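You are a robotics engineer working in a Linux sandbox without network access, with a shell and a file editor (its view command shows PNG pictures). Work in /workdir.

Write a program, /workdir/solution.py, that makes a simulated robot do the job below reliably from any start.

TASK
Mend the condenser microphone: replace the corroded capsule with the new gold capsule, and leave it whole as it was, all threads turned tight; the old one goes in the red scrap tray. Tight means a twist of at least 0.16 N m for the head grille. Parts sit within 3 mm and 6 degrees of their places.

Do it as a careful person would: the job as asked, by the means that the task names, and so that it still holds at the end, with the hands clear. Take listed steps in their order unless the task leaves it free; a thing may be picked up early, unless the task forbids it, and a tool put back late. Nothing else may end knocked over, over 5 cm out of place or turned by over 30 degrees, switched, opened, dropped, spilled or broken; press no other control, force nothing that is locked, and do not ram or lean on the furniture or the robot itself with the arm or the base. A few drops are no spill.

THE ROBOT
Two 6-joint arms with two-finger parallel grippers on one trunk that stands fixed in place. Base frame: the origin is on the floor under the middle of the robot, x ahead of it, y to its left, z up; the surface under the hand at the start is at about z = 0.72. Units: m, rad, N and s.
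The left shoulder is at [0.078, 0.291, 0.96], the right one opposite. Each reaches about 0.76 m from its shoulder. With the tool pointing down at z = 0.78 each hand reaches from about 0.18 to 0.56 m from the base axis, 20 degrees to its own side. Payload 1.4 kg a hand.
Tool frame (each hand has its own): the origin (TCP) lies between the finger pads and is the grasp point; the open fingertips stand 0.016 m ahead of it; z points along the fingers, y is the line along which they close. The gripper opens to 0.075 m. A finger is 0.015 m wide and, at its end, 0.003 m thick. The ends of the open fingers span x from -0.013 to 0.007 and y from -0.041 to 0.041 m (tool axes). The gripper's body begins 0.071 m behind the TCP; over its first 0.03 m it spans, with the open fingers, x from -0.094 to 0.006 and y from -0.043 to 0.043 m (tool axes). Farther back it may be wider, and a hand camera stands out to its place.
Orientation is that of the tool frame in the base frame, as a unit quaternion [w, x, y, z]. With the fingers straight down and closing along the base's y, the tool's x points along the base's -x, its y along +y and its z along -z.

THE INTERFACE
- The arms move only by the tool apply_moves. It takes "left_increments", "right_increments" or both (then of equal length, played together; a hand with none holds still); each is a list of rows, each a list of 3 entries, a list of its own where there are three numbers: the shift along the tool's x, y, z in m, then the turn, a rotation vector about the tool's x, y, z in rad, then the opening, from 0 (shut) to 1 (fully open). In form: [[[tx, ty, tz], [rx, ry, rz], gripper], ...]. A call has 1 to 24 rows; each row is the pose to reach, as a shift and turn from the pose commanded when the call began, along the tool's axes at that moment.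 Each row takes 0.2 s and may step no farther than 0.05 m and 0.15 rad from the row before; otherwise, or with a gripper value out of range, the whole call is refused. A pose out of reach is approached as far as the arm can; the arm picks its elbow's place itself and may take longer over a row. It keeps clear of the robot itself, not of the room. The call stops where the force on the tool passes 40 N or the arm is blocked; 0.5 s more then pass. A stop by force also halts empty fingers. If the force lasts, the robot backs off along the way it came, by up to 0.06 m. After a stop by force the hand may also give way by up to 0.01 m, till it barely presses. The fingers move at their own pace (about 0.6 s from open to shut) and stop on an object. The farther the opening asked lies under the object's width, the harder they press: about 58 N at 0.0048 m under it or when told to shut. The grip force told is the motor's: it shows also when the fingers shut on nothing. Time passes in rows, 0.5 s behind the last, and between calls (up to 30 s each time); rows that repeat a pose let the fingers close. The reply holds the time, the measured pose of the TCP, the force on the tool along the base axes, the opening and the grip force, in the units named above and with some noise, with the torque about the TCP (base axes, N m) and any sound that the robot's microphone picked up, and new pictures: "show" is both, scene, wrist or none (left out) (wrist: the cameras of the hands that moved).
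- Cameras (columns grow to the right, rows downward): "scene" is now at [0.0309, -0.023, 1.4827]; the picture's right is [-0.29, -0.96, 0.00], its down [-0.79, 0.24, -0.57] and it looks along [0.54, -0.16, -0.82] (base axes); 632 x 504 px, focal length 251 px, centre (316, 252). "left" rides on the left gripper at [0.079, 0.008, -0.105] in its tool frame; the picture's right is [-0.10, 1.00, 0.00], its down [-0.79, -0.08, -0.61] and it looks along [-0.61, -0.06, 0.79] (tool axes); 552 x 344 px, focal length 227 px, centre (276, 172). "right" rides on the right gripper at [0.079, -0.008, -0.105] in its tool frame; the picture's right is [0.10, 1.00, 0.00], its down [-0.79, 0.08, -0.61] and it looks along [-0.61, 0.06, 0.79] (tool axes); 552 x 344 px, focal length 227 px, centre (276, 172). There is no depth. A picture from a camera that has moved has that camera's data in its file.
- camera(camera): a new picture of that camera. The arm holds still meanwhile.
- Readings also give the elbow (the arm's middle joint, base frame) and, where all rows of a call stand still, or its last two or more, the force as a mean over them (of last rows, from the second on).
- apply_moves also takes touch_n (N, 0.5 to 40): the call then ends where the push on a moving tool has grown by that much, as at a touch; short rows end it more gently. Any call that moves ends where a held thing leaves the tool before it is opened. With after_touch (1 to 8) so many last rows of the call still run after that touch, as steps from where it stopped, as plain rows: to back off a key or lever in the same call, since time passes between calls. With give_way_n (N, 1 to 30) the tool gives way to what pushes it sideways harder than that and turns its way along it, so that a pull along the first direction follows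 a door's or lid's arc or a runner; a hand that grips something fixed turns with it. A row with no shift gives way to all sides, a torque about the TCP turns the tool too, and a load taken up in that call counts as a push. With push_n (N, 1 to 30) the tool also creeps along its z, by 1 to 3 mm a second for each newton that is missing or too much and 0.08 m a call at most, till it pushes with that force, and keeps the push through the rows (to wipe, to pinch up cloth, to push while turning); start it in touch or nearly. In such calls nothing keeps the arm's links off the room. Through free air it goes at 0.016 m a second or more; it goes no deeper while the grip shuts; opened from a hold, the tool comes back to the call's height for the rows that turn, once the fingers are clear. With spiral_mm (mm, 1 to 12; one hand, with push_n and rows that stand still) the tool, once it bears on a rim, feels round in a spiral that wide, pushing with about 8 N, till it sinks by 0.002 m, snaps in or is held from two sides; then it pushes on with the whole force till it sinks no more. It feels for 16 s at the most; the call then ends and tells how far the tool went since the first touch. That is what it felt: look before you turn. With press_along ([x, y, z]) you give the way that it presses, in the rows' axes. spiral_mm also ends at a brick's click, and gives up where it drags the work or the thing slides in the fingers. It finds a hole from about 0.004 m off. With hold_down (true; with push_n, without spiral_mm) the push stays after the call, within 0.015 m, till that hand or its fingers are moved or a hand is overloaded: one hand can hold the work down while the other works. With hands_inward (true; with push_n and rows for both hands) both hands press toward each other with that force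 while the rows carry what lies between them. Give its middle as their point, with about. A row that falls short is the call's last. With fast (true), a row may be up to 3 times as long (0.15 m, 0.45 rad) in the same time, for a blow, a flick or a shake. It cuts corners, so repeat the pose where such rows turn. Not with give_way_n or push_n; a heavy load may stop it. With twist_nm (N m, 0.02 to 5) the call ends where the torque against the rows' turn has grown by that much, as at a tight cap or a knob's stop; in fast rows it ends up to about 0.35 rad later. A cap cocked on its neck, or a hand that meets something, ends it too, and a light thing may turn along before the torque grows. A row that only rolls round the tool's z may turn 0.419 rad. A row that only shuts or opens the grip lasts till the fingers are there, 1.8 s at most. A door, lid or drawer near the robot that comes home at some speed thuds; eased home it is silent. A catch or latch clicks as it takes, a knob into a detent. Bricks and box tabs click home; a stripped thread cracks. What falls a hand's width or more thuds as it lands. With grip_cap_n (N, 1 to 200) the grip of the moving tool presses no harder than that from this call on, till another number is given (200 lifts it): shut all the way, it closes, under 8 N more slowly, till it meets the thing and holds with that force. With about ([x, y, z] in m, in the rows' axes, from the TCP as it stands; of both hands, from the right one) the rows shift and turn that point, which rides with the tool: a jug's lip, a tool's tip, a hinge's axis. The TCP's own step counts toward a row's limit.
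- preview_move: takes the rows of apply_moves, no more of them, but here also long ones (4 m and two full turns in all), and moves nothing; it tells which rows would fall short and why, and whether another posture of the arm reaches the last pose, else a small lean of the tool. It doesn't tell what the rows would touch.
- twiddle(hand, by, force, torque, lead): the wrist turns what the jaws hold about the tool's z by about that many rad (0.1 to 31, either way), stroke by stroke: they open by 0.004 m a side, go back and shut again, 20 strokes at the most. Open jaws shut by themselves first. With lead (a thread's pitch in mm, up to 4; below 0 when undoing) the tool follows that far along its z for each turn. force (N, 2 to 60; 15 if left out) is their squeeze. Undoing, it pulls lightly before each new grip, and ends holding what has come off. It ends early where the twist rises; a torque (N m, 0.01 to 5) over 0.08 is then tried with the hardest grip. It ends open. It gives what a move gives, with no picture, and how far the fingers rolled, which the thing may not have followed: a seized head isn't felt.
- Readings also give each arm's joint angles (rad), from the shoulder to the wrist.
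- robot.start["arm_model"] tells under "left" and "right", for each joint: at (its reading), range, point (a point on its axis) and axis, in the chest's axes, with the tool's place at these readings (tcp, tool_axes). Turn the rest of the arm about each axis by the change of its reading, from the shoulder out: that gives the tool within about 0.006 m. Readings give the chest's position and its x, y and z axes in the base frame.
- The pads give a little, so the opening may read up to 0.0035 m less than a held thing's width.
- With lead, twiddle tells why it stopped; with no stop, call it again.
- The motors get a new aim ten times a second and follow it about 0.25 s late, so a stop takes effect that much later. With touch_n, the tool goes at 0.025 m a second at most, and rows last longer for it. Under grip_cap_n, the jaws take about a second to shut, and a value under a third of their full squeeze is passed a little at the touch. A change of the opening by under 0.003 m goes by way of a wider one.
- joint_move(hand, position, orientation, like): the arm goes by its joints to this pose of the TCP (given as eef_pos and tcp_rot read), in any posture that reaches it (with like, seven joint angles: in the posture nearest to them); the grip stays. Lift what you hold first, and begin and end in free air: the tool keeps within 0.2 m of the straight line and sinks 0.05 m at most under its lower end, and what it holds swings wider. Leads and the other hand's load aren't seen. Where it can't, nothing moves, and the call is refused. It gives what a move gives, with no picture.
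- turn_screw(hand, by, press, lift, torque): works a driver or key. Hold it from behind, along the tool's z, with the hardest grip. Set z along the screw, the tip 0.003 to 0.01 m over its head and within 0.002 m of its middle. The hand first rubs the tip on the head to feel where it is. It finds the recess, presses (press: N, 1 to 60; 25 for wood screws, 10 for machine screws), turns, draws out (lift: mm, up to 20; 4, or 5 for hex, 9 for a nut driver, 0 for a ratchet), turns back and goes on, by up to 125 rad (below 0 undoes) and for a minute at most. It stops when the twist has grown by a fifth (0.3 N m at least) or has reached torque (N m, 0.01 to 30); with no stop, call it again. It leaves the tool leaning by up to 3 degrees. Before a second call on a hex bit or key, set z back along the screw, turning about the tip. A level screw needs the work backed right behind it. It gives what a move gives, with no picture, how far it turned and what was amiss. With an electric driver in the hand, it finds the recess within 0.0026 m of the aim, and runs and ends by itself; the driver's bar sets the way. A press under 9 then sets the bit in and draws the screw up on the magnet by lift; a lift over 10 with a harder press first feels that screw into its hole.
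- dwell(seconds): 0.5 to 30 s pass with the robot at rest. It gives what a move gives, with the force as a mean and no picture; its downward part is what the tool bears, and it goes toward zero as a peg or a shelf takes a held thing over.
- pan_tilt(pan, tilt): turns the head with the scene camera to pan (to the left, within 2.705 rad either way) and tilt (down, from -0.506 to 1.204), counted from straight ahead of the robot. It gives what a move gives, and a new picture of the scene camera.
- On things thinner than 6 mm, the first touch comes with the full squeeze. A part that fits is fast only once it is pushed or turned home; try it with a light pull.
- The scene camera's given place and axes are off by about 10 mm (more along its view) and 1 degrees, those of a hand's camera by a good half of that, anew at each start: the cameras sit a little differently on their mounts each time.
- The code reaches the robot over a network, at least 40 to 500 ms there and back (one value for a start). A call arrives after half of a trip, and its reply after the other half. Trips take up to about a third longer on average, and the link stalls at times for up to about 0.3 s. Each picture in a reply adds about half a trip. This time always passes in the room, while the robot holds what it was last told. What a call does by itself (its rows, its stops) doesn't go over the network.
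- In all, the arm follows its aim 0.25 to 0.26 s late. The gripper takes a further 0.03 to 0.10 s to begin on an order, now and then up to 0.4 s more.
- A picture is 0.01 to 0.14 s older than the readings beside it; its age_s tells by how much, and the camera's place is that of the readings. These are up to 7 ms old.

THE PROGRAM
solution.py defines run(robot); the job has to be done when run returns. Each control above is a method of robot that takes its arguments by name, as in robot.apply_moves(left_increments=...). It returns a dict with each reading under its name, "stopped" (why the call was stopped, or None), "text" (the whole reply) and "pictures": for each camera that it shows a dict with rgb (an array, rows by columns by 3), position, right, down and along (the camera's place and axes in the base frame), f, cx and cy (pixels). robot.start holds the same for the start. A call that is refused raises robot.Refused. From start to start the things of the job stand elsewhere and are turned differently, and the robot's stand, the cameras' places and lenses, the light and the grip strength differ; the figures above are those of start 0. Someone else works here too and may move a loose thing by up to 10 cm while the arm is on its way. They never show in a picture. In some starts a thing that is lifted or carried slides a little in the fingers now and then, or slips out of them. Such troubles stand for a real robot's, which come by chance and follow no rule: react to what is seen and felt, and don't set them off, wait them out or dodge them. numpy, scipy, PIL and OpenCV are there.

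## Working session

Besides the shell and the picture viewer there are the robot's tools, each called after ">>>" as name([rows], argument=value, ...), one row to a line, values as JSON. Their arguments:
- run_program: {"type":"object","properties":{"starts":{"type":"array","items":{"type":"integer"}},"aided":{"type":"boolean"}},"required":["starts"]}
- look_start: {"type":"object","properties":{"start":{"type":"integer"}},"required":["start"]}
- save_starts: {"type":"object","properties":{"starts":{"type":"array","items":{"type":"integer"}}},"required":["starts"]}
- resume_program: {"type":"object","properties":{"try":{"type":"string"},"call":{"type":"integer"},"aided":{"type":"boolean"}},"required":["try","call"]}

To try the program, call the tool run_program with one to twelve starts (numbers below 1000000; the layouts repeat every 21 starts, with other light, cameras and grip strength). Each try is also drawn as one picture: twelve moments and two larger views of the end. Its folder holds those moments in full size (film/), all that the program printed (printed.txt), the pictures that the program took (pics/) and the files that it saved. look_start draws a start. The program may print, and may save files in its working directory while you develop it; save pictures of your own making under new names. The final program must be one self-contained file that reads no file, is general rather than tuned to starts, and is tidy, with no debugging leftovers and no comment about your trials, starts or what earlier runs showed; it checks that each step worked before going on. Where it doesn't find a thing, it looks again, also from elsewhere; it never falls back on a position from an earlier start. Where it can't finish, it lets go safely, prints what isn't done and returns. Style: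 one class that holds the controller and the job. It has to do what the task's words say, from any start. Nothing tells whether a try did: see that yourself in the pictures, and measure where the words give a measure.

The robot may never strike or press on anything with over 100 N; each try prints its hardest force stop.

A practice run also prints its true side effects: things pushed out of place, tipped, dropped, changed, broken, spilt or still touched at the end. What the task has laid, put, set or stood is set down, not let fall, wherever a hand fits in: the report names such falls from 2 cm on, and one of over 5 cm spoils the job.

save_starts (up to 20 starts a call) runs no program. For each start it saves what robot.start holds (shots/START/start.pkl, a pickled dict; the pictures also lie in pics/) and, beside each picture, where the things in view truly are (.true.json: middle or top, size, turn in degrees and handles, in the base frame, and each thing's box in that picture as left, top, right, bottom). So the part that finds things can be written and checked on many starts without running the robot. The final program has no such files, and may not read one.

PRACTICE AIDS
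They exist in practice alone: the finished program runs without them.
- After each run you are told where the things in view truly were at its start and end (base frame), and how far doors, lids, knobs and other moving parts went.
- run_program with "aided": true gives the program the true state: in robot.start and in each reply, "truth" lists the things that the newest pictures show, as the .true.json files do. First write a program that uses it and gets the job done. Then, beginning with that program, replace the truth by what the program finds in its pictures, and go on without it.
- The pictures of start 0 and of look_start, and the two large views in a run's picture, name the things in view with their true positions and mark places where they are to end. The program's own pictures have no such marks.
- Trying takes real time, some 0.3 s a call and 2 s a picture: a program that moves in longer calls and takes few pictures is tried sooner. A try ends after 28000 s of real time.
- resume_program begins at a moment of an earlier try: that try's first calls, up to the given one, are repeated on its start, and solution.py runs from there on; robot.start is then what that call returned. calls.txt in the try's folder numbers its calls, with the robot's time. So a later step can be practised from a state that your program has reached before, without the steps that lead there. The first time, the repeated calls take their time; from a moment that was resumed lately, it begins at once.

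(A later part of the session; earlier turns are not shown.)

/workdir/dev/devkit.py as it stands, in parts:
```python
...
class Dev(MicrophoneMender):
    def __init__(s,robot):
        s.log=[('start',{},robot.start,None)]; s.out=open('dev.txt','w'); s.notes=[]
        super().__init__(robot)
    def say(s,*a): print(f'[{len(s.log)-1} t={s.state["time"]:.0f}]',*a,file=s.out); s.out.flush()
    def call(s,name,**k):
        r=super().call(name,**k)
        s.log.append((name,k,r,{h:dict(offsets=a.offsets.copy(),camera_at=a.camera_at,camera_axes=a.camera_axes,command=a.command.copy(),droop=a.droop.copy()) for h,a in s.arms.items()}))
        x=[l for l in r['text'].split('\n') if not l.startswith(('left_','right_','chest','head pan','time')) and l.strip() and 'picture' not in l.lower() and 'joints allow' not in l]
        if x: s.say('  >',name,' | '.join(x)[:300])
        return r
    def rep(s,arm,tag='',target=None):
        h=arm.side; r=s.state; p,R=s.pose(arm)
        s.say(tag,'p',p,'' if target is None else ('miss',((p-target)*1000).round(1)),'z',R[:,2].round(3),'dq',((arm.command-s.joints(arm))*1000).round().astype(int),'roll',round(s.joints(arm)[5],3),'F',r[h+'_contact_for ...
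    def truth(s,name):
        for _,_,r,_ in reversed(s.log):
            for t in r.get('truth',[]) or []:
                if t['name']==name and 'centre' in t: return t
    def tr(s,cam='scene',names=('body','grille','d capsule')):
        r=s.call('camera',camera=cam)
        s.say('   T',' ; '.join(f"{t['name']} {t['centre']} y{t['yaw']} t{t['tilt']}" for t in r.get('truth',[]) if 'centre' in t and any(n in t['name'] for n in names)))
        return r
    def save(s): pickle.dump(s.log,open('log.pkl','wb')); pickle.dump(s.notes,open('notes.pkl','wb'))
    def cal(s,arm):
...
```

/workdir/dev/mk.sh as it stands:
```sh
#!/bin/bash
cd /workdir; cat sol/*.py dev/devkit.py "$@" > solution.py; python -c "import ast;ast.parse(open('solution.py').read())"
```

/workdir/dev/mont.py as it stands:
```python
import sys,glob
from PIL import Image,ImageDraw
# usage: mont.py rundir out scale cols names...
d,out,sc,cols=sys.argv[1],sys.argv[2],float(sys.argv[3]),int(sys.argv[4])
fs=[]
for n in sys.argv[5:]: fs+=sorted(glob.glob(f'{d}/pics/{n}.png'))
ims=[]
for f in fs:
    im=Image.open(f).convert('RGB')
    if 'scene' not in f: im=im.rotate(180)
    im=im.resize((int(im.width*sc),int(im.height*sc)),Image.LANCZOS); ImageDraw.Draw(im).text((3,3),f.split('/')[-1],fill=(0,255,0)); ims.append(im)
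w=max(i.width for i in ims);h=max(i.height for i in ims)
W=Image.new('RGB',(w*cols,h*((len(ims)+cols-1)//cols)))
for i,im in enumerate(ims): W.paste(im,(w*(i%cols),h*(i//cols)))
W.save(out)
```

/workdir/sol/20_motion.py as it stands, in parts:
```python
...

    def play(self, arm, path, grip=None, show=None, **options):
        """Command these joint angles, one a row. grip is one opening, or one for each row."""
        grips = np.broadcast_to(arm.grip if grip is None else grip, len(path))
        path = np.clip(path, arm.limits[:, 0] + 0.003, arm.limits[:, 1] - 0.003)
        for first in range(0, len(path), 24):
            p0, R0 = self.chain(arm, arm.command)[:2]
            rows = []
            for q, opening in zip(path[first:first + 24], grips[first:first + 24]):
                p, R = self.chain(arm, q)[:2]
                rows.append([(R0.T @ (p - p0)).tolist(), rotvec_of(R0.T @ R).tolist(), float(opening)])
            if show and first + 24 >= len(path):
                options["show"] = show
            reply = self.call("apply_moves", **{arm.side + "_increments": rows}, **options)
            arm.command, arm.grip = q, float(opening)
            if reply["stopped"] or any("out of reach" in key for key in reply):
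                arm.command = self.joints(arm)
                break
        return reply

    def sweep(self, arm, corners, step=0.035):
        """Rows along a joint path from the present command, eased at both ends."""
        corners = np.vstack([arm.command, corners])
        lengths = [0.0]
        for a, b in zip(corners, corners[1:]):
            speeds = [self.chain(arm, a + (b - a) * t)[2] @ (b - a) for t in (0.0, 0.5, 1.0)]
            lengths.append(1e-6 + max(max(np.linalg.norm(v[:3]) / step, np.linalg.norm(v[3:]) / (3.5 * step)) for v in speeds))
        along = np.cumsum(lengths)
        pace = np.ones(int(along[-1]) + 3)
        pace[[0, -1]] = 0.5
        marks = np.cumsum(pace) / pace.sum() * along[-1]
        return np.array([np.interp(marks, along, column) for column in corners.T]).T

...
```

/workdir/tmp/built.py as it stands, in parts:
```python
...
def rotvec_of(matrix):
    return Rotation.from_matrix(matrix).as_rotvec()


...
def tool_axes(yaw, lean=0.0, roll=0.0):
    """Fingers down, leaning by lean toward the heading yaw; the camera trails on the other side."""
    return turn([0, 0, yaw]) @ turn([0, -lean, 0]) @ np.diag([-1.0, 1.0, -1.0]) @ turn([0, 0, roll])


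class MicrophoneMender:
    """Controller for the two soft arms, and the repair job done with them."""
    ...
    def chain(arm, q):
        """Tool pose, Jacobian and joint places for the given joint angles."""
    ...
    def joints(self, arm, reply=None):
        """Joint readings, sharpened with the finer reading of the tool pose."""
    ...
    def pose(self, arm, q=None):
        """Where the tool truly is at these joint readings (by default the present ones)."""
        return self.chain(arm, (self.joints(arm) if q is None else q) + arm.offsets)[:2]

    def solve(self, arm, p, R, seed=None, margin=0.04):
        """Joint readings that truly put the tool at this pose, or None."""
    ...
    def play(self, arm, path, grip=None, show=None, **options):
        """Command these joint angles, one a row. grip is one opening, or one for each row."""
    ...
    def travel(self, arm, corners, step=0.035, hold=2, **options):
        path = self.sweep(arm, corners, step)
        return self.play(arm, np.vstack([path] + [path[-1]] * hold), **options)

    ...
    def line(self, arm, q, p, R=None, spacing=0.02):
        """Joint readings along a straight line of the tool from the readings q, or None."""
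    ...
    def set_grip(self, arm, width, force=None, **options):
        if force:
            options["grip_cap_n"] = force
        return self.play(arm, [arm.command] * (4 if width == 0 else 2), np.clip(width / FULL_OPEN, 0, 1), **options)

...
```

```bash
cd /workdir; cat runs/010_start2/dev.txt | cut -c1-250
```

```text
[15 t=46] CAL left 13 [-0.    0.27  0.65 -0.3  -0.29 -0.57] [ 0.0825  0.01   -0.1136] [-0.485  -0.5478  1.6042]
[16 t=46]   > camera taken
[16 t=46]    T microphone body [0.483, 0.123, 0.777] y-139.0 t0 ; gold capsule [0.451, 0.235, 0.744] y83.0 t0 ; head grille [0.483, 0.123, 0.852] y-139.0 t0
[21 t=73] hover p [0.444  0.1395 0.9157] ('miss', array([ 1.6, -0.5,  0.7])) z [ 0.006 -0.002 -1.   ] dq [ 2 -8 -3  5 -1  0] roll 0.009 F [4.6, -2.2, 0.7] T [0.01, 0.01, -0.05] w 0.075 g 0.1
[22 t=76] down p [0.4447 0.1388 0.844 ] ('miss', array([ 2.3, -1.2, 18. ])) z [ 0.025 -0.01  -1.   ] dq [  1  30   6 -17  -1   1] roll 0.009 F [-0.3, 0.1, 1.7] T [0.01, 0.11, 0.01] w 0.075 g 0.1
[25 t=89] settled p [0.4455 0.1394 0.8287] ('miss', array([ 3.1, -0.6,  2.7])) z [ 0.011 -0.005 -1.   ] dq [0 0 1 3 0 1] roll 0.01 F [2.6, -1.3, -0.4] T [0.01, -0.01, -0.05] w 0.075 g 0.1
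[26 t=89]   > camera taken
[26 t=89]    T microphone body [0.483, 0.123, 0.777] y-139.0 t0 ; gold capsule [0.451, 0.235, 0.744] y83.0 t0 ; head grille [0.483, 0.123, 0.852] y-139.0 t0
[28 t=97] wound p [0.511  0.1586 0.8292]  z [ 0.012 -0.004 -1.   ] dq [  0   0   0   4   0 -30] roll -1.77 F [3.1, -0.6, -0.7] T [0.04, 0.0, 0.04] w 0.075 g 0.0
[29 t=99] shut p [0.5075 0.1599 0.8283]  z [-0.004  0.006 -1.   ] dq [ -1  -1  -3 -12  -4 -13] roll -1.787 F [-0.7, 0.1, 0.2] T [0.0, -0.08, 0.13] w 0.0488 g 28.3
[30 t=99]   > camera taken
[30 t=99]    T microphone body [0.483, 0.123, 0.777] y-139.0 t0 ; gold capsule [0.451, 0.235, 0.744] y83.0 t0 ; head grille [0.483, 0.123, 0.852] y-140.0 t0
[31 t=103] roll p [0.4578 0.1627 0.829 ]  z [-0.013  0.005 -1.   ] dq [  0   0  -2 -20   1  32] roll -0.632 F [-1.4, -0.3, 2.3] T [-0.01, -0.14, -0.2] w 0.0488 g 27.9
[32 t=106] roll p [0.4355 0.1161 0.8296]  z [-0.016  0.002 -1.   ] dq [ -2   1  -3 -22   5  28] roll 0.572 F [0.9, -1.6, 2.7] T [0.11, -0.01, -0.13] w 0.0488 g 28.4
[33 t=108] roll p [0.4714 0.0789 0.8293]  z [-0.009 -0.003 -1.   ] dq [ -3   1  -2 -15   7  30] roll 1.77 F [1.2, -1.1, 0.6] T [0.22, 0.41, -0.15] w 0.0488 g 28.2
[34 t=108]   > camera taken
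[34 t=108]    T microphone body [0.483, 0.123, 0.777] y-139.0 t0 ; gold capsule [0.451, 0.235, 0.744] y83.0 t0 ; head grille [0.483, 0.123, 0.852] y64.0 t0
[37 t=117] wound p [0.505  0.1591 0.8289]  z [-0.008 -0.    -1.   ] dq [ -3   1  -3 -15   4 -49] roll -1.751 F [-0.5, 0.8, 0.4] T [0.02, 0.04, 0.04] w 0.0748 g 0.1
[38 t=120] shut p [0.5061 0.1586 0.8288]  z [-0.009  0.001 -1.   ] dq [ -3   1  -2 -17   3 -15] roll -1.785 F [-0.3, -0.9, 1.2] T [-0.09, -0.1, -0.01] w 0.0493 g 28.4
[39 t=120]   > camera taken
[39 t=120]    T microphone body [0.483, 0.123, 0.777] y-139.0 t0 ; gold capsule [0.451, 0.235, 0.744] y83.0 t0 ; head grille [0.483, 0.123, 0.852] y64.0 t0
[40 t=123] roll p [0.4591 0.1608 0.8293]  z [-0.006 -0.003 -1.   ] dq [  0   1  -2 -13   5  28] roll -0.628 F [0.2, -0.1, 0.1] T [0.0, 0.21, -0.06] w 0.0493 g 28.3
[41 t=126] roll p [0.4387 0.1165 0.8294]  z [-0.004  0.003 -1.   ] dq [ -1   1  -1 -13  -1  28] roll 0.572 F [-1.5, -0.4, 1.2] T [0.25, -0.07, -0.09] w 0.0493 g 28.9
[42 t=129] roll p [0.4722 0.0814 0.8293]  z [-0.007  0.007 -1.   ] dq [ -1   1  -1 -19  -3  27] roll 1.773 F [1.2, -1.4, 3.1] T [0.28, 0.22, -0.05] w 0.0493 g 28.3
[43 t=129]   > camera taken
[43 t=129]    T microphone body [0.483, 0.123, 0.777] y-139.0 t0 ; gold capsule [0.451, 0.235, 0.744] y83.0 t0 ; head grille [0.483, 0.123, 0.853] y-92.0 t0
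[46 t=138] wound p [0.5064 0.1614 0.8297]  z [-0.005  0.008 -1.   ] dq [  0   1   0 -17  -5 -43] roll -1.757 F [-0.5, 0.6, 0.3] T [0.03, 0.03, 0.02] w 0.075 g 0.0
[47 t=141] shut p [0.5075 0.1608 0.8298]  z [-0.004  0.007 -1.   ] dq [  0   1   0 -17  -5 -13] roll -1.787 F [-0.4, -0.5, 0.8] T [0.01, -0.11, 0.03] w 0.0488 g 29.6
[48 t=141]   > camera taken
[48 t=141]    T microphone body [0.483, 0.123, 0.777] y-139.0 t0 ; gold capsule [0.451, 0.235, 0.744] y83.0 t0 ; head grille [0.483, 0.123, 0.853] y-92.0 t0
[49 t=144] roll p [0.4574 0.1622 0.8303]  z [-0.012  0.007 -1.   ] dq [ -2   2   0 -24  -2  29] roll -0.629 F [-0.9, -0.1, 1.6] T [-0.06, -0.03, -0.13] w 0.0488 g 29.5
[50 t=147] roll p [0.4362 0.1163 0.8307]  z [-0.013  0.004 -1.   ] dq [ -2   2   1 -25   2  28] roll 0.572 F [-2.3, -0.2, 1.1] T [0.22, 0.03, -0.13] w 0.0488 g 29.8
[51 t=150] roll p [0.4715 0.0794 0.8303]  z [-0.008  0.001 -1.   ] dq [ -3   2   1 -20   3  30] roll 1.77 F [1.8, -1.1, 1.0] T [0.17, 0.48, -0.19] w 0.0488 g 29.4
[52 t=150]   > camera taken
[52 t=150]    T microphone body [0.483, 0.123, 0.777] y-139.0 t0 ; gold capsule [0.451, 0.235, 0.744] y83.0 t0 ; head grille [0.483, 0.123, 0.854] y112.0 t0
[55 t=159] wound p [0.507  0.1589 0.83  ]  z [-0.003  0.001 -1.   ] dq [ -3   2   1 -15   0 -32] roll -1.768 F [-0.8, 0.4, 0.0] T [0.02, 0.04, 0.06] w 0.0748 g 0.2
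[56 t=162] shut p [0.5065 0.159  0.83  ]  z [-0.008  0.004 -1.   ] dq [ -2   2   1 -20   0 -13] roll -1.787 F [0.2, 0.2, 1.6] T [-0.04, 0.05, -0.01] w 0.0493 g 28.4
[57 t=162]   > camera taken
[57 t=162]    T microphone body [0.483, 0.123, 0.777] y-139.0 t0 ; gold capsule [0.451, 0.235, 0.744] y83.0 t0 ; head grille [0.483, 0.123, 0.854] y112.0 t0
[58 t=165] roll p [0.4586 0.1609 0.8304]  z [-0.007  0.002 -1.   ] dq [ -2   2   1 -19   1  27] roll -0.627 F [0.2, -0.9, -0.1] T [-0.06, 0.23, -0.09] w 0.0493 g 28.7
[59 t=168] roll p [0.4382 0.1167 0.8306]  z [-0.006  0.004 -1.   ] dq [ -1   1   3 -20  -1  33] roll 0.567 F [-2.7, 0.6, 1.8] T [0.27, -0.06, -0.09] w 0.0493 g 29.1
[60 t=171] roll p [0.4723 0.081  0.8305]  z [-0.007  0.006 -1.   ] dq [ -1   2   2 -22  -2  27] roll 1.773 F [-0.1, -0.6, 2.0] T [0.21, 0.26, -0.09] w 0.0493 g 29.3
[61 t=171]   > camera taken
[61 t=171]    T microphone body [0.483, 0.123, 0.777] y-139.0 t0 ; gold capsule [0.451, 0.235, 0.744] y83.0 t0 ; head grille [0.483, 0.123, 0.855] y-44.0 t0
[64 t=180] wound p [0.5066 0.1603 0.8308]  z [-0.003  0.006 -1.   ] dq [ -2   2   2 -19  -4 -43] roll -1.757 F [-0.3, 0.2, 0.7] T [0.05, 0.02, 0.04] w 0.075 g 0.1
[65 t=183] shut p [0.507  0.1595 0.8307]  z [-0.005  0.008 -1.   ] dq [ -3   1   3 -22  -5 -15] roll -1.785 F [-3.6, 0.5, -0.1] T [-0.23, -0.4, -0.08] w 0.0491 g 27.8
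[66 t=183]   > camera taken
[66 t=183]    T microphone body [0.483, 0.123, 0.777] y-139.0 t0 ; gold capsule [0.451, 0.235, 0.744] y83.0 t0 ; head grille [0.483, 0.123, 0.855] y-44.0 t0
[67 t=186] roll p [0.458  0.1622 0.8312]  z [-0.01   0.007 -1.   ] dq [ -1   2   2 -25  -2  28] roll -0.628 F [0.5, -0.5, 3.6] T [-0.11, -0.07, -0.15] w 0.0491 g 27.8
[68 t=189] roll p [0.4367 0.1164 0.8316]  z [-0.011  0.004 -1.   ] dq [ -2   3   3 -27   1  28] roll 0.572 F [-1.9, 0.3, 1.3] T [0.34, -0.03, -0.14] w 0.0491 g 27.6
[69 t=192] roll p [0.4718 0.0797 0.831 ]  z [-0.008  0.002 -1.   ] dq [ -3   3   2 -22   2  28] roll 1.772 F [1.0, -0.9, 1.4] T [0.19, 0.53, -0.2] w 0.0491 g 28.2
[70 t=192]   > camera taken
[70 t=192]    T microphone body [0.483, 0.123, 0.777] y-139.0 t0 ; gold capsule [0.451, 0.235, 0.744] y83.0 t0 ; head grille [0.483, 0.123, 0.856] y160.0 t0
[72 t=194]   > camera taken
[72 t=194]    T microphone body [0.483, 0.123, 0.777] y-139.0 t0 ; gold capsule [0.451, 0.235, 0.744] y83.0 t0 ; head grille [0.483, 0.123, 0.856] y160.0 t0
```

View /workdir/runs/010_start2/film.png

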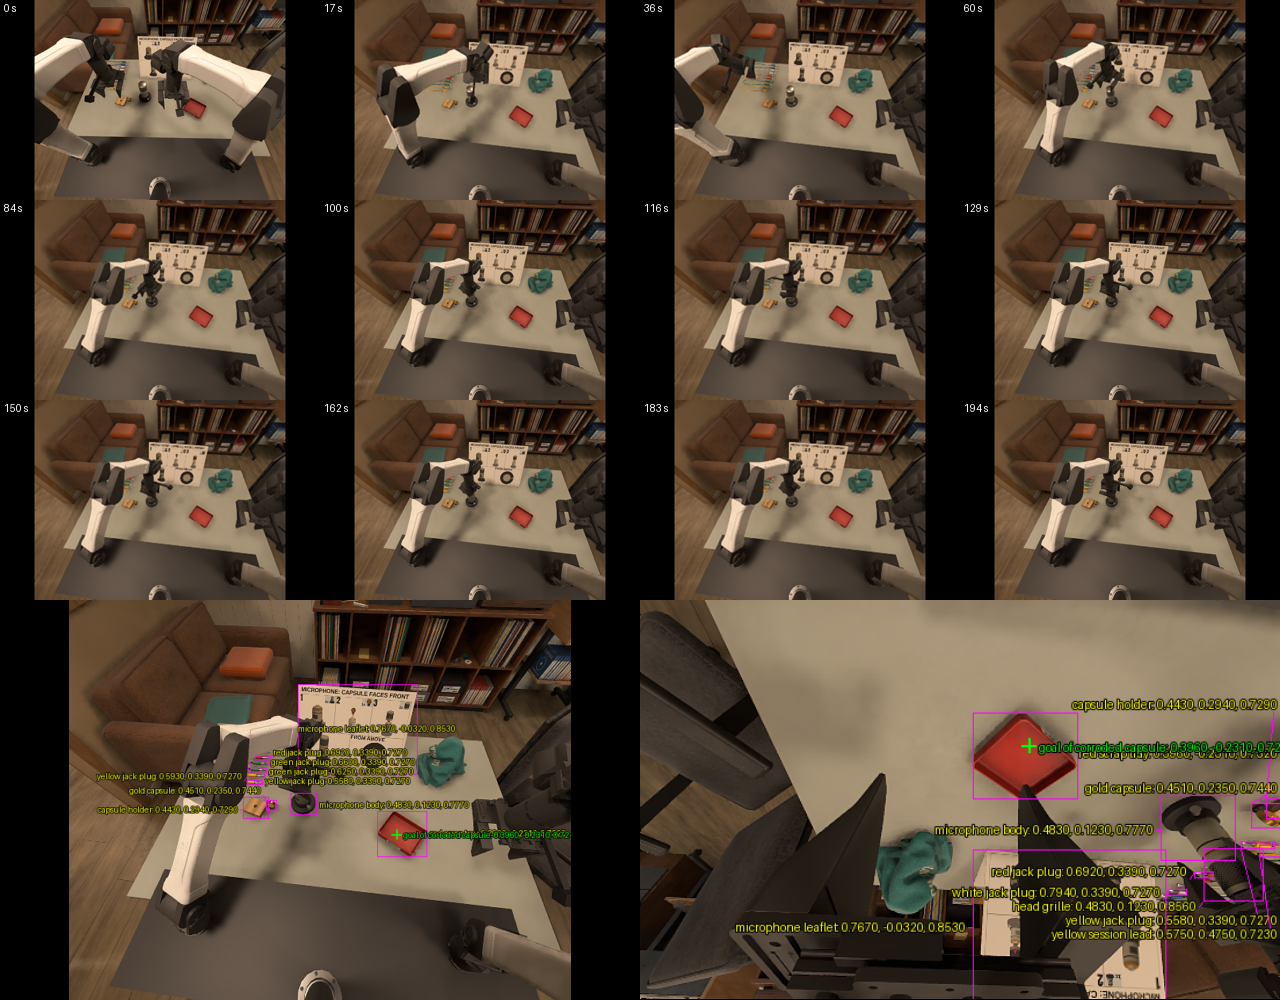

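```bash
cd /workdir; head -5 runs/010_start2/calls.txt | cut -c1-200; tail -4 runs/010_start2/calls.txt | cut -c1-200; ls -la --time-style=full-iso runs/010_start2 runs/010_start2/pics | awk '{print $7,$9}' | sed -n '1,200p' | grep -v json | awk 'NR<14||NR%4==0'; python dev/mont.py runs/010_start2 tmp/m.png 1.4 3 '01[89]_left' '02*_left' '03*_left' '0[4-9]*_left'
```

```text
1 3.7 s apply_moves
2 5.0 s pan_tilt
3 7.3 s apply_moves
4 10.4 s apply_moves
5 13.9 s apply_moves
69 192.0 s apply_moves
70 192.2 s camera
71 193.8 s apply_moves
72 194.1 s camera
 
 
10:24:46.277990261 .
10:19:31.082004416 ..
00:00:00.000000000 calls.txt
10:24:20.085991437 dev.txt
10:24:46.257990262 film
00:00:00.000000000 film.png
10:24:20.185991432 log.pkl
10:24:20.186919059 notes.pkl
10:24:20.071739977 pics
10:19:31.711693647 printed.txt
10:19:31.091372031 solution.py
 
00:00:00.000000000 000_right.png
00:00:00.000000000 004_left.png
00:00:00.000000000 010_left.png
00:00:00.000000000 016_left.png
00:00:00.000000000 022_scene.png
00:00:00.000000000 032_left.png
00:00:00.000000000 040_left.png
00:00:00.000000000 057_scene.png
00:00:00.000000000 079_scene.png
```

View /workdir/tmp/m.png

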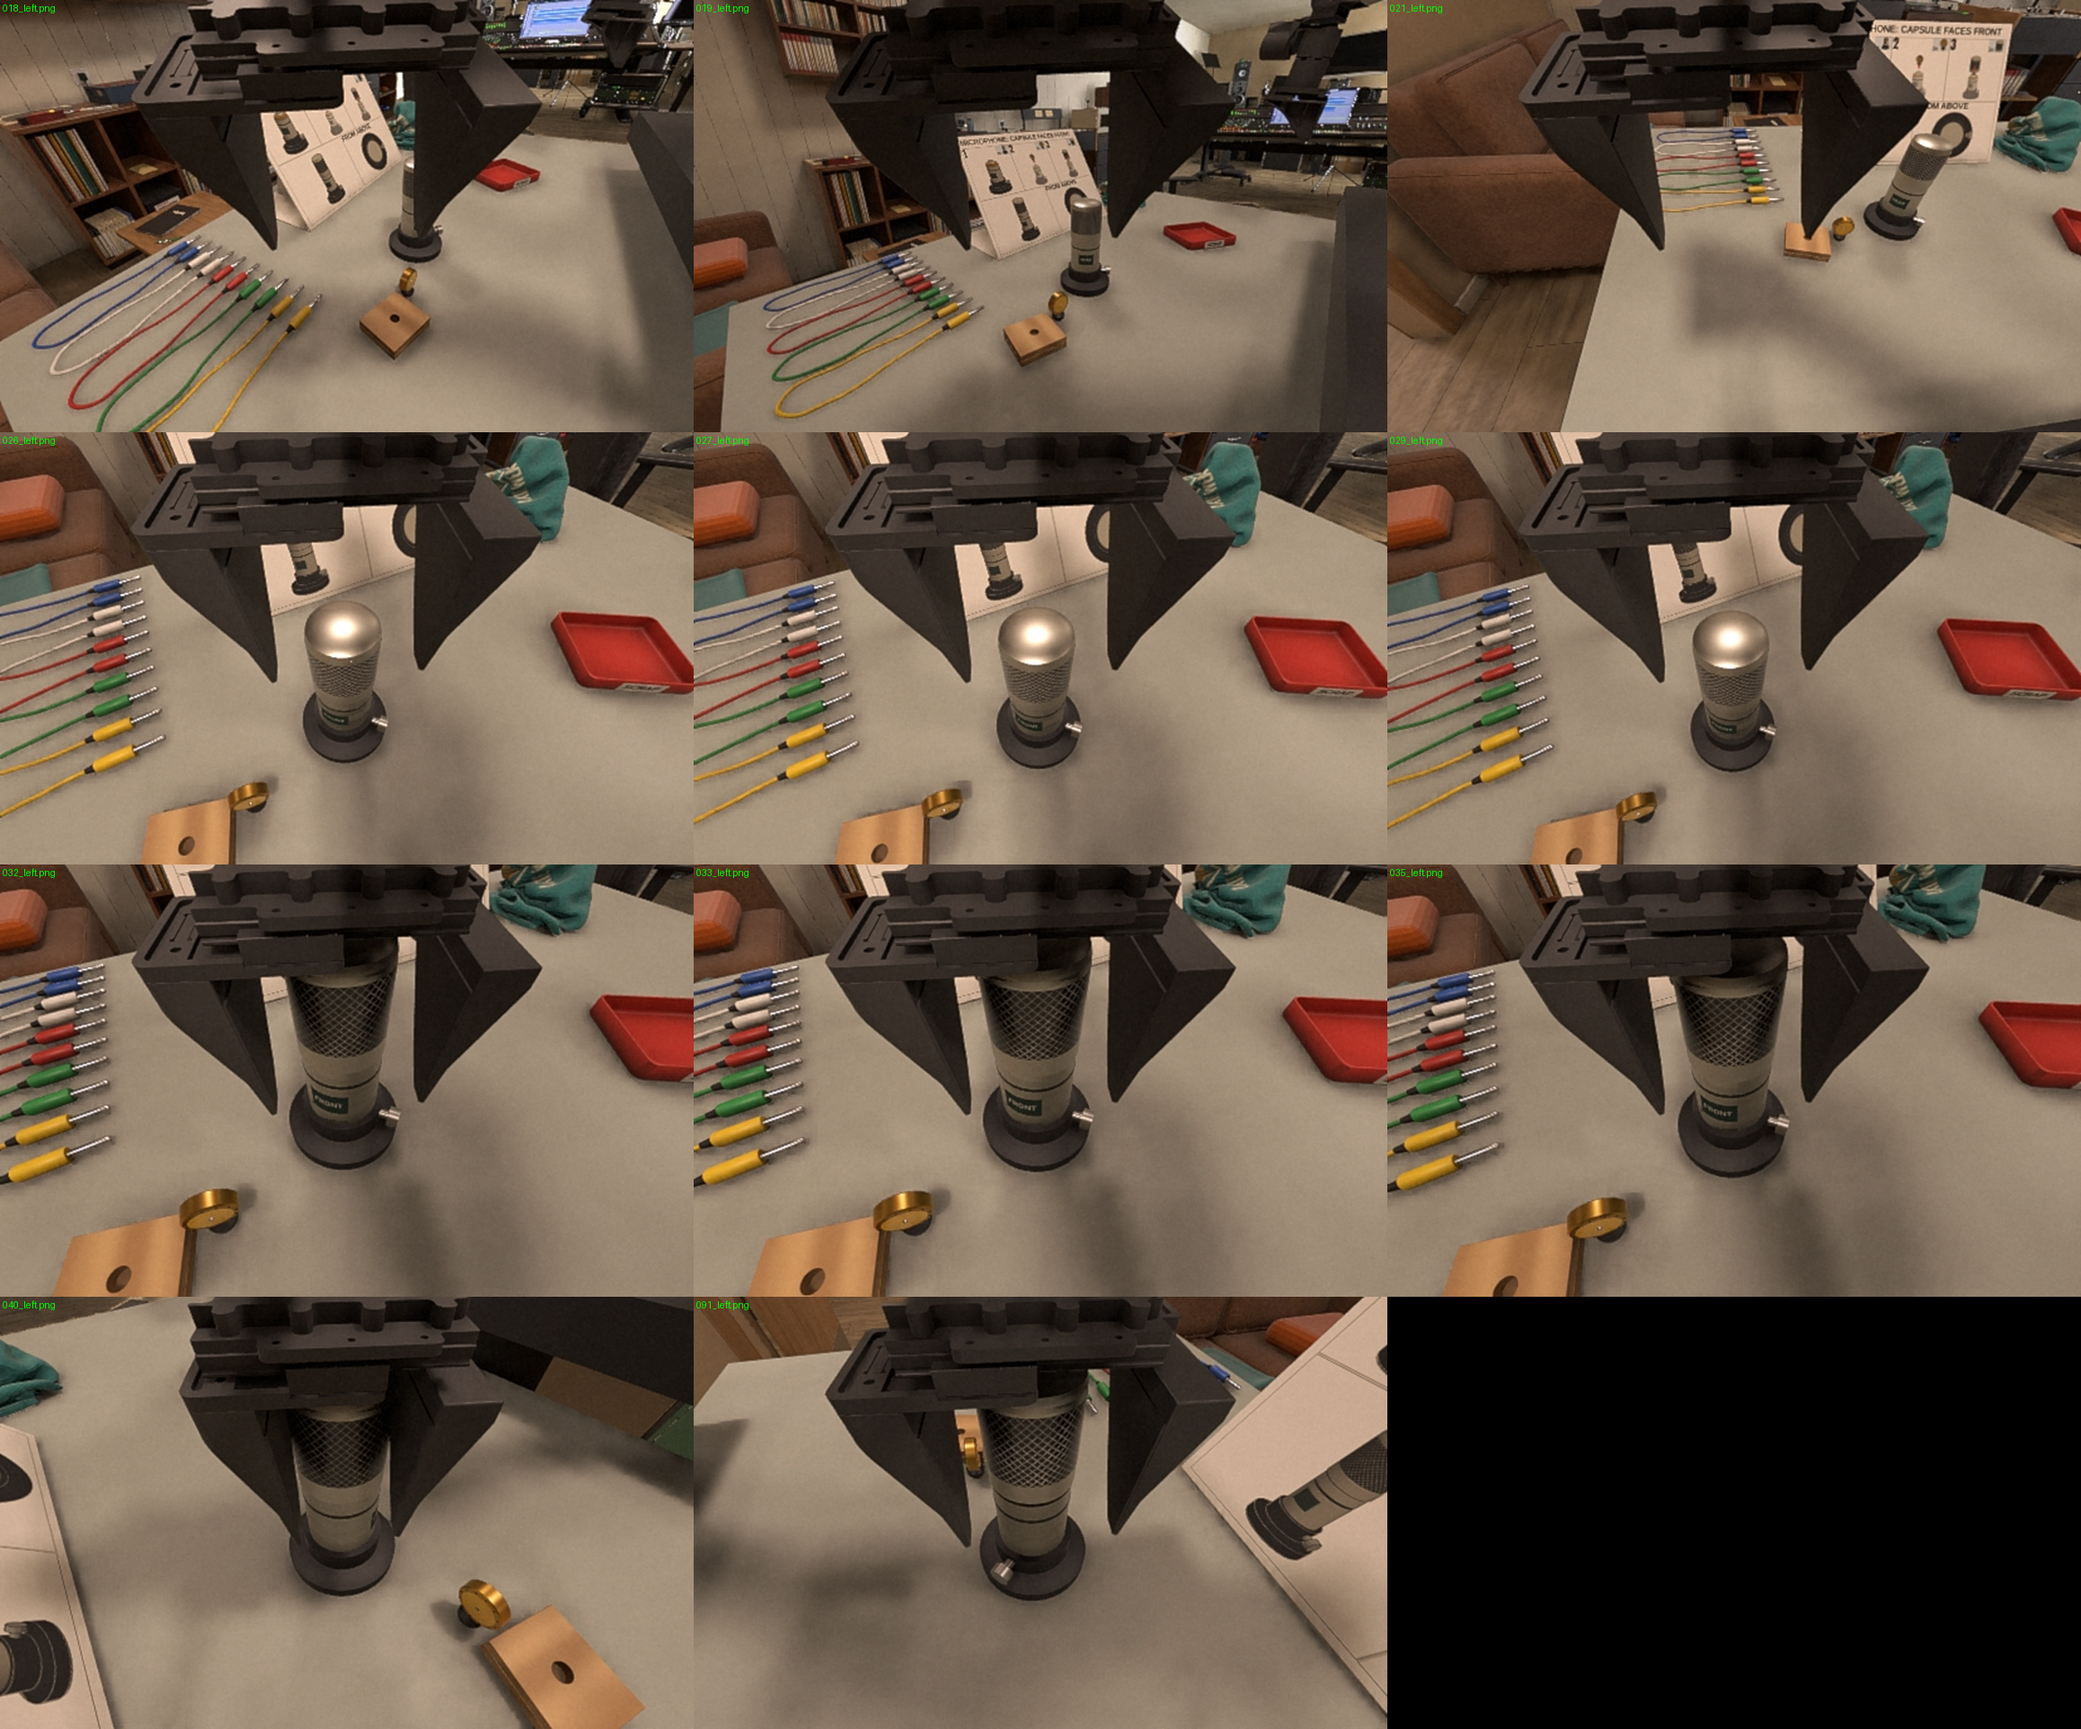

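```bash
cd /workdir; python - <<'E'
s=open('dev/devkit.py').read()
s=s.replace("""        r=super().call(name,**k)
        s.log.append((name,k,r,{h:dict(offsets=a.offsets.copy(),camera_at=a.camera_at,camera_axes=a.camera_axes,command=a.command.copy(),droop=a.droop.copy()) for h,a in s.arms.items()}))
""","""        s.snap()
        r=super().call(name,**k)
        s.log.append([name,k,r,None])
""")
s=s.replace("s.log=[('start',{},robot.start,None)]","s.base=RESUME['call'] if 'RESUME' in globals() else 0; s.log=[['start',{},robot.start,None]]")
s=s.replace("""        super().__init__(robot)
""","""        if s.base:
            s.robot=Record(start=pickle.loads(RESUME['start'])); s.state=robot.start
            MicrophoneMender.__init__(s,s.robot); s.robot=robot; s.state=robot.start
            for h,d in pickle.loads(RESUME['arms']).items(): s.arms[h].__dict__.update(d)
            s.__dict__.update(pickle.loads(RESUME['more']))
        else: super().__init__(robot)
    def snap(s):
        import copy
        s.log[-1][3]=copy.deepcopy(dict(arms={h:a.__dict__ for h,a in s.arms.items()},more={k:v for k,v in s.__dict__.items() if k not in ('robot','state','arms','log','out','notes','base') and not k.startswith('_')}))
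""")
s=s.replace("[{len(s.log)-1} t=","[{s.base+len(s.log)-1} t=").replace("def save(s): ","def save(s): s.snap(); pickle.dump(s.base,open('base.pkl','wb')); ")
open('dev/devkit.py','w').write(s)
E
cat > dev/res.py <<'E'
# usage: res.py RUN CALL  -> tmp/resume.py
import sys,pickle,os,numpy as np
run,n=sys.argv[1],int(sys.argv[2])
L=pickle.load(open(f'{run}/log.pkl','rb')); base=pickle.load(open(f'{run}/base.pkl','rb')) if os.path.exists(f'{run}/base.pkl') else None
if base is None: st=dict(arms=L[n][3],more={}); st['arms']['left']['grip']=1.0
else: st=L[n-base][3]
s0=pickle.load(open('shots/0/start.pkl','rb'))
for p in s0['pictures'].values(): p['rgb']=None
open('tmp/resume.py','w').write(f"\nRESUME=dict(call={n},start={pickle.dumps(s0)!r},arms={pickle.dumps(st['arms'])!r},more={pickle.dumps(st['more'])!r})\n")
if base is None:
    import sys; sys.path.insert(0,'dev')
    s0=L[0][2]
    for p in s0['pictures'].values(): p['rgb']=None
    open('tmp/resume.py','w').write(f"\nRESUME=dict(call={n},start={pickle.dumps(s0)!r},arms={pickle.dumps(st['arms'])!r},more={pickle.dumps(st['more'])!r})\n")
E
cat > dev/x2.py <<'E'
def experiment(s):
    L,Rt=s.arms['left'],s.arms['right']
    s.tr(); mic=np.array(s.truth('microphone body')['centre'])*[1,1,0]
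    e=np.array([0,0,0,0,0,-1.]); q0=L.command*(1+e)
    p0,R0=s.pose(L,q0); qu=s.solve(L,p0+[0,0,0.025],R0,q0)
    for n in range(6):
        s.play(L,np.linspace(L.command,q0+1.8*e,11),fast=True); s.rep(L,'wound')
        s.set_grip(L,0,30); s.rep(L,'shut')
        s.play(L,np.vstack([np.linspace(L.command,q0,10),q0])); s.rep(L,'roll'); z=s.pose(L)[0][2]
        s.play(L,np.vstack([np.linspace(q0,qu,5),qu,qu])); s.rep(L,'pull'); s.tr()
        if s.pose(L)[0][2]>z+0.005: break
        s.play(L,np.vstack([np.linspace(qu,q0,3),np.linspace(q0,q0-1.8*e,10),q0-1.8*e])); s.rep(L,'roll')
        s.set_grip(L,0.075)
    s.tr('left')
    P=s.line(L,L.command,p0+[0,0,0.095]); s.travel(L,P,step=0.015,show='wrist'); s.rep(L,'up'); s.tr()
    s.travel(L,s.solve(L,np.array([0.36,0.17,0.94]),tool_axes(-0.3,0.3)),step=0.02,show='wrist'); s.rep(L,'back'); s.tr()
E
python dev/res.py runs/010_start2 72; dev/mk.sh tmp/resume.py dev/x2.py
```

```text
(no output)
```

>>> resume_program(try="010_start2", call=72, aided=true)

```text
start 2: the program ran to its end; ended at 201 s after 4 calls; force stops 0; side effects: mc grille is still touched; picture: runs/011_start2/film.png
truly, at the start (base frame, m): microphone body middle [0.483, 0.123, 0.777], turned -139.0 degrees; gold capsule middle [0.451, 0.235, 0.744], turned 83.0 degrees; head grille middle [0.483, 0.123, 0.852], turned -139.0 degrees; red scrap tray top [0.396, -0.231, 0.724], turned -123.0 degrees; capsule holder middle [0.443, 0.294, 0.729], turned -106.0 degrees; red scrap tray middle [0.396, -0.231, 0.732], turned -123.0 degrees; yellow jack plug middle [0.558, 0.339, 0.727], turned 180.0 degrees; yellow jack plug middle [0.593, 0.339, 0.727], turned 180.0 degrees; green jack plug middle [0.625, 0.339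, 0.727], turned 180.0 degrees; yellow session lead middle [0.575, 0.475, 0.723]; green jack plug middle [0.66, 0.339, 0.727], turned 180.0 degrees
truly, at the end (base frame, m): microphone body middle [0.483, 0.123, 0.777], turned -139.0 degrees; gold capsule middle [0.451, 0.235, 0.744], turned 83.0 degrees; head grille middle [0.483, 0.123, 0.856], turned 160.0 degrees; red scrap tray top [0.396, -0.231, 0.724], turned -123.0 degrees; capsule holder middle [0.443, 0.294, 0.729], turned -106.0 degrees; yellow jack plug middle [0.558, 0.339, 0.727], turned 180.0 degrees; yellow jack plug middle [0.593, 0.339, 0.727], turned 180.0 degrees; green jack plug middle [0.625, 0.339, 0.727], turned 180.0 degrees; green jack plug middle [0.66, 0.339, 0.727], turned 180.0 degrees; red jack plug middle [0.692, 0.339, 0.727], turned 180.0 degrees; red jack plug middle [0.727, 0.339, 0.727], turned 180.0 degrees; red scrap tray middle [0.396, -0.231, 0.732], turned -123.0 degrees; microphone leaflet middle [0.767, -0.032, 0.853], turned -92.0 degrees; white jack plug middle [0.759, 0.339, 0.727], turned 180.0 degrees; yellow session lead middle [0.575, 0.475, 0.723]; white jack plug middle [0.794, 0.339, 0.727], turned 180.0 degrees
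EXC
```

```bash
cd /workdir; r=$(ls -d runs/* | tail -1); echo $r; cat $r/dev.txt | grep -v 'camera taken' | cut -c1-250
```

```text
runs/011_start2
[73 t=194]    T microphone body [0.483, 0.123, 0.777] y-139.0 t0 ; gold capsule [0.451, 0.235, 0.744] y83.0 t0 ; head grille [0.483, 0.123, 0.856] y160.0 t0
[74 t=198] wound p [0.5051 0.1604 0.831 ]  z [-0.002  0.002 -1.   ] dq [ -2   3   3 -17  -1 -90] roll -1.71 F [-1.1, 0.6, -0.2] T [0.03, 0.06, 0.05] w 0.075 g 0.1
[75 t=200] shut p [0.5064 0.1594 0.8309]  z [-0.008  0.006 -1.   ] dq [ -2   3   2 -24  -2 -13] roll -1.787 F [-1.6, -0.3, 0.9] T [-0.04, -0.01, -0.03] w 0.0491 g 28.2
[75 t=200] Traceback (most recent call last):
  File "solution.py", line 410, in run
    try: experiment(s)
         ~~~~~~~~~~^^^
  File "solution.py", line 424, in experiment
    s.play(L,np.vstack([np.linspace(L.command,q0,10),q0])); s.rep(L,'roll'); z=s.pose(L)[0][2]
    ~~~~~~^^^^^^^^^^^^^^^^^^^^^^^^^^^^^^^^^^^^^^^^^^^^^^^^
  File "solution.py", line 169, in play
    reply = self.call("apply_moves", **{arm.side + "_increments": rows}, **options)
  File "solution.py", line 389, in call
    r=super().call(name,**k)
  File "solution.py", line 152, in call
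    reply = getattr(self.robot, name)(**arguments)
           ~~~~~~~~~~~~^^
Refused: row 2 steps farther than a row can; nothing moved
```

```bash
cd /workdir; python - <<'E'
s=open('sol/20_motion.py').read()
old=s[s.index("    def play("):s.index("    def sweep(")]
new='''    def play(self, arm, path, grip=None, show=None, **options):
        """Command these joint angles row by row. grip is one opening, or one for each row."""
        grips = np.broadcast_to(arm.grip if grip is None else grip, len(path))
        path = np.clip(path, arm.limits[:, 0] + 0.003, arm.limits[:, 1] - 0.003)
        longest = np.array([0.045, 0.14]) * (3 if options.get("fast") else 1)
        steps = []
        for before, q, opening in zip(np.vstack([arm.command, path]), path, grips):
            speed = self.chain(arm, (before + q) / 2)[2] @ (q - before)
            count = 1 + int(np.max(np.linalg.norm(speed.reshape(2, 3), axis=1) / longest))
            steps += [(part, float(opening)) for part in np.linspace(before, q, count + 1)[1:]]
        while steps:
            p0, R0 = self.chain(arm, arm.command)[:2]
            rows = []
            for q, opening in steps[:24]:
                p, R = self.chain(arm, q)[:2]
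                rows.append([(R0.T @ (p - p0)).tolist(), rotvec_of(R0.T @ R).tolist(), opening])
            steps = steps[24:]
            if show and not steps:
                options["show"] = show
            reply = self.call("apply_moves", **{arm.side + "_increments": rows}, **options)
            arm.command, arm.grip = q, opening
            if reply["stopped"] or any("out of reach" in key for key in reply):
                arm.command = self.joints(arm)
                break
        return reply

'''
open('sol/20_motion.py','w').write(s.replace(old,new))
E
sed -i 's/np.linspace(L.command,q0,10)/np.linspace(L.command,q0,14)/; s/np.linspace(q0,q0-1.8\*e,10)/np.linspace(q0,q0-1.8*e,14)/' dev/x2.py; dev/mk.sh tmp/resume.py dev/x2.py
```

```text
(no output)
```

>>> resume_program(try="010_start2", call=72, aided=true)

```text
start 2: the program ran to its end; ended at 214 s after 11 calls; force stops 0; side effects: mc grille is still touched; picture: runs/012_start2/film.png
truly, at the start (base frame, m): microphone body middle [0.483, 0.123, 0.777], turned -139.0 degrees; gold capsule middle [0.451, 0.235, 0.744], turned 83.0 degrees; head grille middle [0.483, 0.123, 0.852], turned -139.0 degrees; red scrap tray top [0.396, -0.231, 0.724], turned -123.0 degrees; capsule holder middle [0.443, 0.294, 0.729], turned -106.0 degrees; red scrap tray middle [0.396, -0.231, 0.732], turned -123.0 degrees; yellow jack plug middle [0.558, 0.339, 0.727], turned 180.0 degrees; yellow jack plug middle [0.593, 0.339, 0.727], turned 180.0 degrees; green jack plug middle [0.625, 0.339, 0.727], turned 180.0 degrees; yellow session lead middle [0.575, 0.475, 0.723]; green jack plug middle [0.66, 0.339, 0.727], turned 180.0 degrees
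truly, at the end (base frame, m): microphone body middle [0.483, 0.123, 0.777], turned -139.0 degrees; gold capsule middle [0.451, 0.235, 0.744], turned 83.0 degrees; head grille middle [0.392, 0.161, 0.968], turned -93.0 degrees; corroded capsule middle [0.483, 0.123, 0.85], turned -139.0 degrees; red scrap tray top [0.396, -0.231, 0.724], turned -123.0 degrees; capsule holder middle [0.443, 0.294, 0.729], turned -106.0 degrees; red scrap tray middle [0.396, -0.231, 0.732], turned -123.0 degrees; yellow jack plug middle [0.558, 0.339, 0.727], turned 180.0 degrees; yellow jack plug middle [0.593, 0.339, 0.727], turned 180.0 degrees; green jack plug middle [0.625, 0.339, 0.727], turned 180.0 degrees; green jack plug middle [0.66, 0.339, 0.727], turned 180.0 degrees; yellow session lead middle [0.575, 0.475, 0.723]; red jack plug middle [0.692, 0.339, 0.727], turned 180.0 degrees
```

```bash
cd /workdir; r=$(ls -d runs/* | tail -1); echo $r; cat $r/dev.txt | grep -v 'camera taken' | cut -c1-250
```

```text
runs/012_start2
[73 t=194]    T microphone body [0.483, 0.123, 0.777] y-139.0 t0 ; gold capsule [0.451, 0.235, 0.744] y83.0 t0 ; head grille [0.483, 0.123, 0.856] y160.0 t0
[74 t=198] wound p [0.5053 0.1602 0.831 ]  z [-0.002  0.002 -1.   ] dq [ -3   3   3 -17  -1 -86] roll -1.714 F [-2.0, 0.8, -0.5] T [0.04, 0.05, 0.03] w 0.075 g 0.0
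[75 t=200] shut p [0.5064 0.1591 0.8308]  z [-0.008  0.006 -1.   ] dq [ -3   2   4 -24  -2 -13] roll -1.787 F [-3.5, 0.4, 0.5] T [-0.05, -0.1, -0.02] w 0.0491 g 29.0
[76 t=204] roll p [0.4412 0.1419 0.8316]  z [-0.007  0.005 -1.   ] dq [ -2   3   4 -24  -2  25] roll -0.025 F [0.4, 0.0, 2.5] T [0.0, 0.03, -0.07] w 0.0491 g 29.2
[77 t=206] pull p [0.4413 0.1411 0.8387]  z [-0.01   0.007 -1.   ] dq [ -3 -22 -26  27  -2  13] roll -0.013 F [-1.8, 0.6, -2.9] T [-0.03, -0.05, -0.08] w 0.0491 g 29.2
[78 t=206]    T microphone body [0.483, 0.123, 0.777] y-139.0 t0 ; gold capsule [0.451, 0.235, 0.744] y83.0 t0 ; head grille [0.485, 0.123, 0.862] y-99.0 t0
[79 t=206]    T microphone body [0.483, 0.123, 0.777] y-139.0 t0 ; gold capsule [0.451, 0.235, 0.744] y83.0 t0 ; head grille [0.485, 0.123, 0.863] y-99.0 t0
[80 t=210] up p [0.444  0.1407 0.9025]  z [-0.025  0.012 -1.   ] dq [ -1 -39 -23  25  -2  14] roll -0.014 F [-0.6, 0.1, -3.5] T [-0.03, 0.02, -0.07] w 0.0491 g 28.8
[81 t=210]    T microphone body [0.483, 0.123, 0.777] y-139.0 t0 ; gold capsule [0.451, 0.235, 0.744] y83.0 t0 ; head grille [0.487, 0.122, 0.925] y-99.0 t1 ; corroded capsule [0.483, 0.123, 0.85] y-139.0 t0
[82 t=213] back p [0.3555 0.1715 0.9333]  z [ 0.233 -0.085 -0.969] dq [  6 -30  11 -29  19  17] roll 0.099 F [3.8, -0.9, 0.6] T [0.03, 0.13, -0.06] w 0.0491 g 29.1
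[83 t=213]    T microphone body [0.483, 0.123, 0.777] y-139.0 t0 ; gold capsule [0.451, 0.235, 0.744] y83.0 t0 ; head grille [0.392, 0.161, 0.968] y-93.0 t15 ; corroded capsule [0.483, 0.123, 0.85] y-139.0 t0
```

```bash
cd /workdir; ls runs/012_start2/pics | grep png; python dev/mont.py runs/012_start2 tmp/m.png 1.8 2 '*_left'
```

```text
098_left.png
099_scene.png
105_scene.png
106_left.png
107_left.png
108_scene.png
109_left.png
110_scene.png
```

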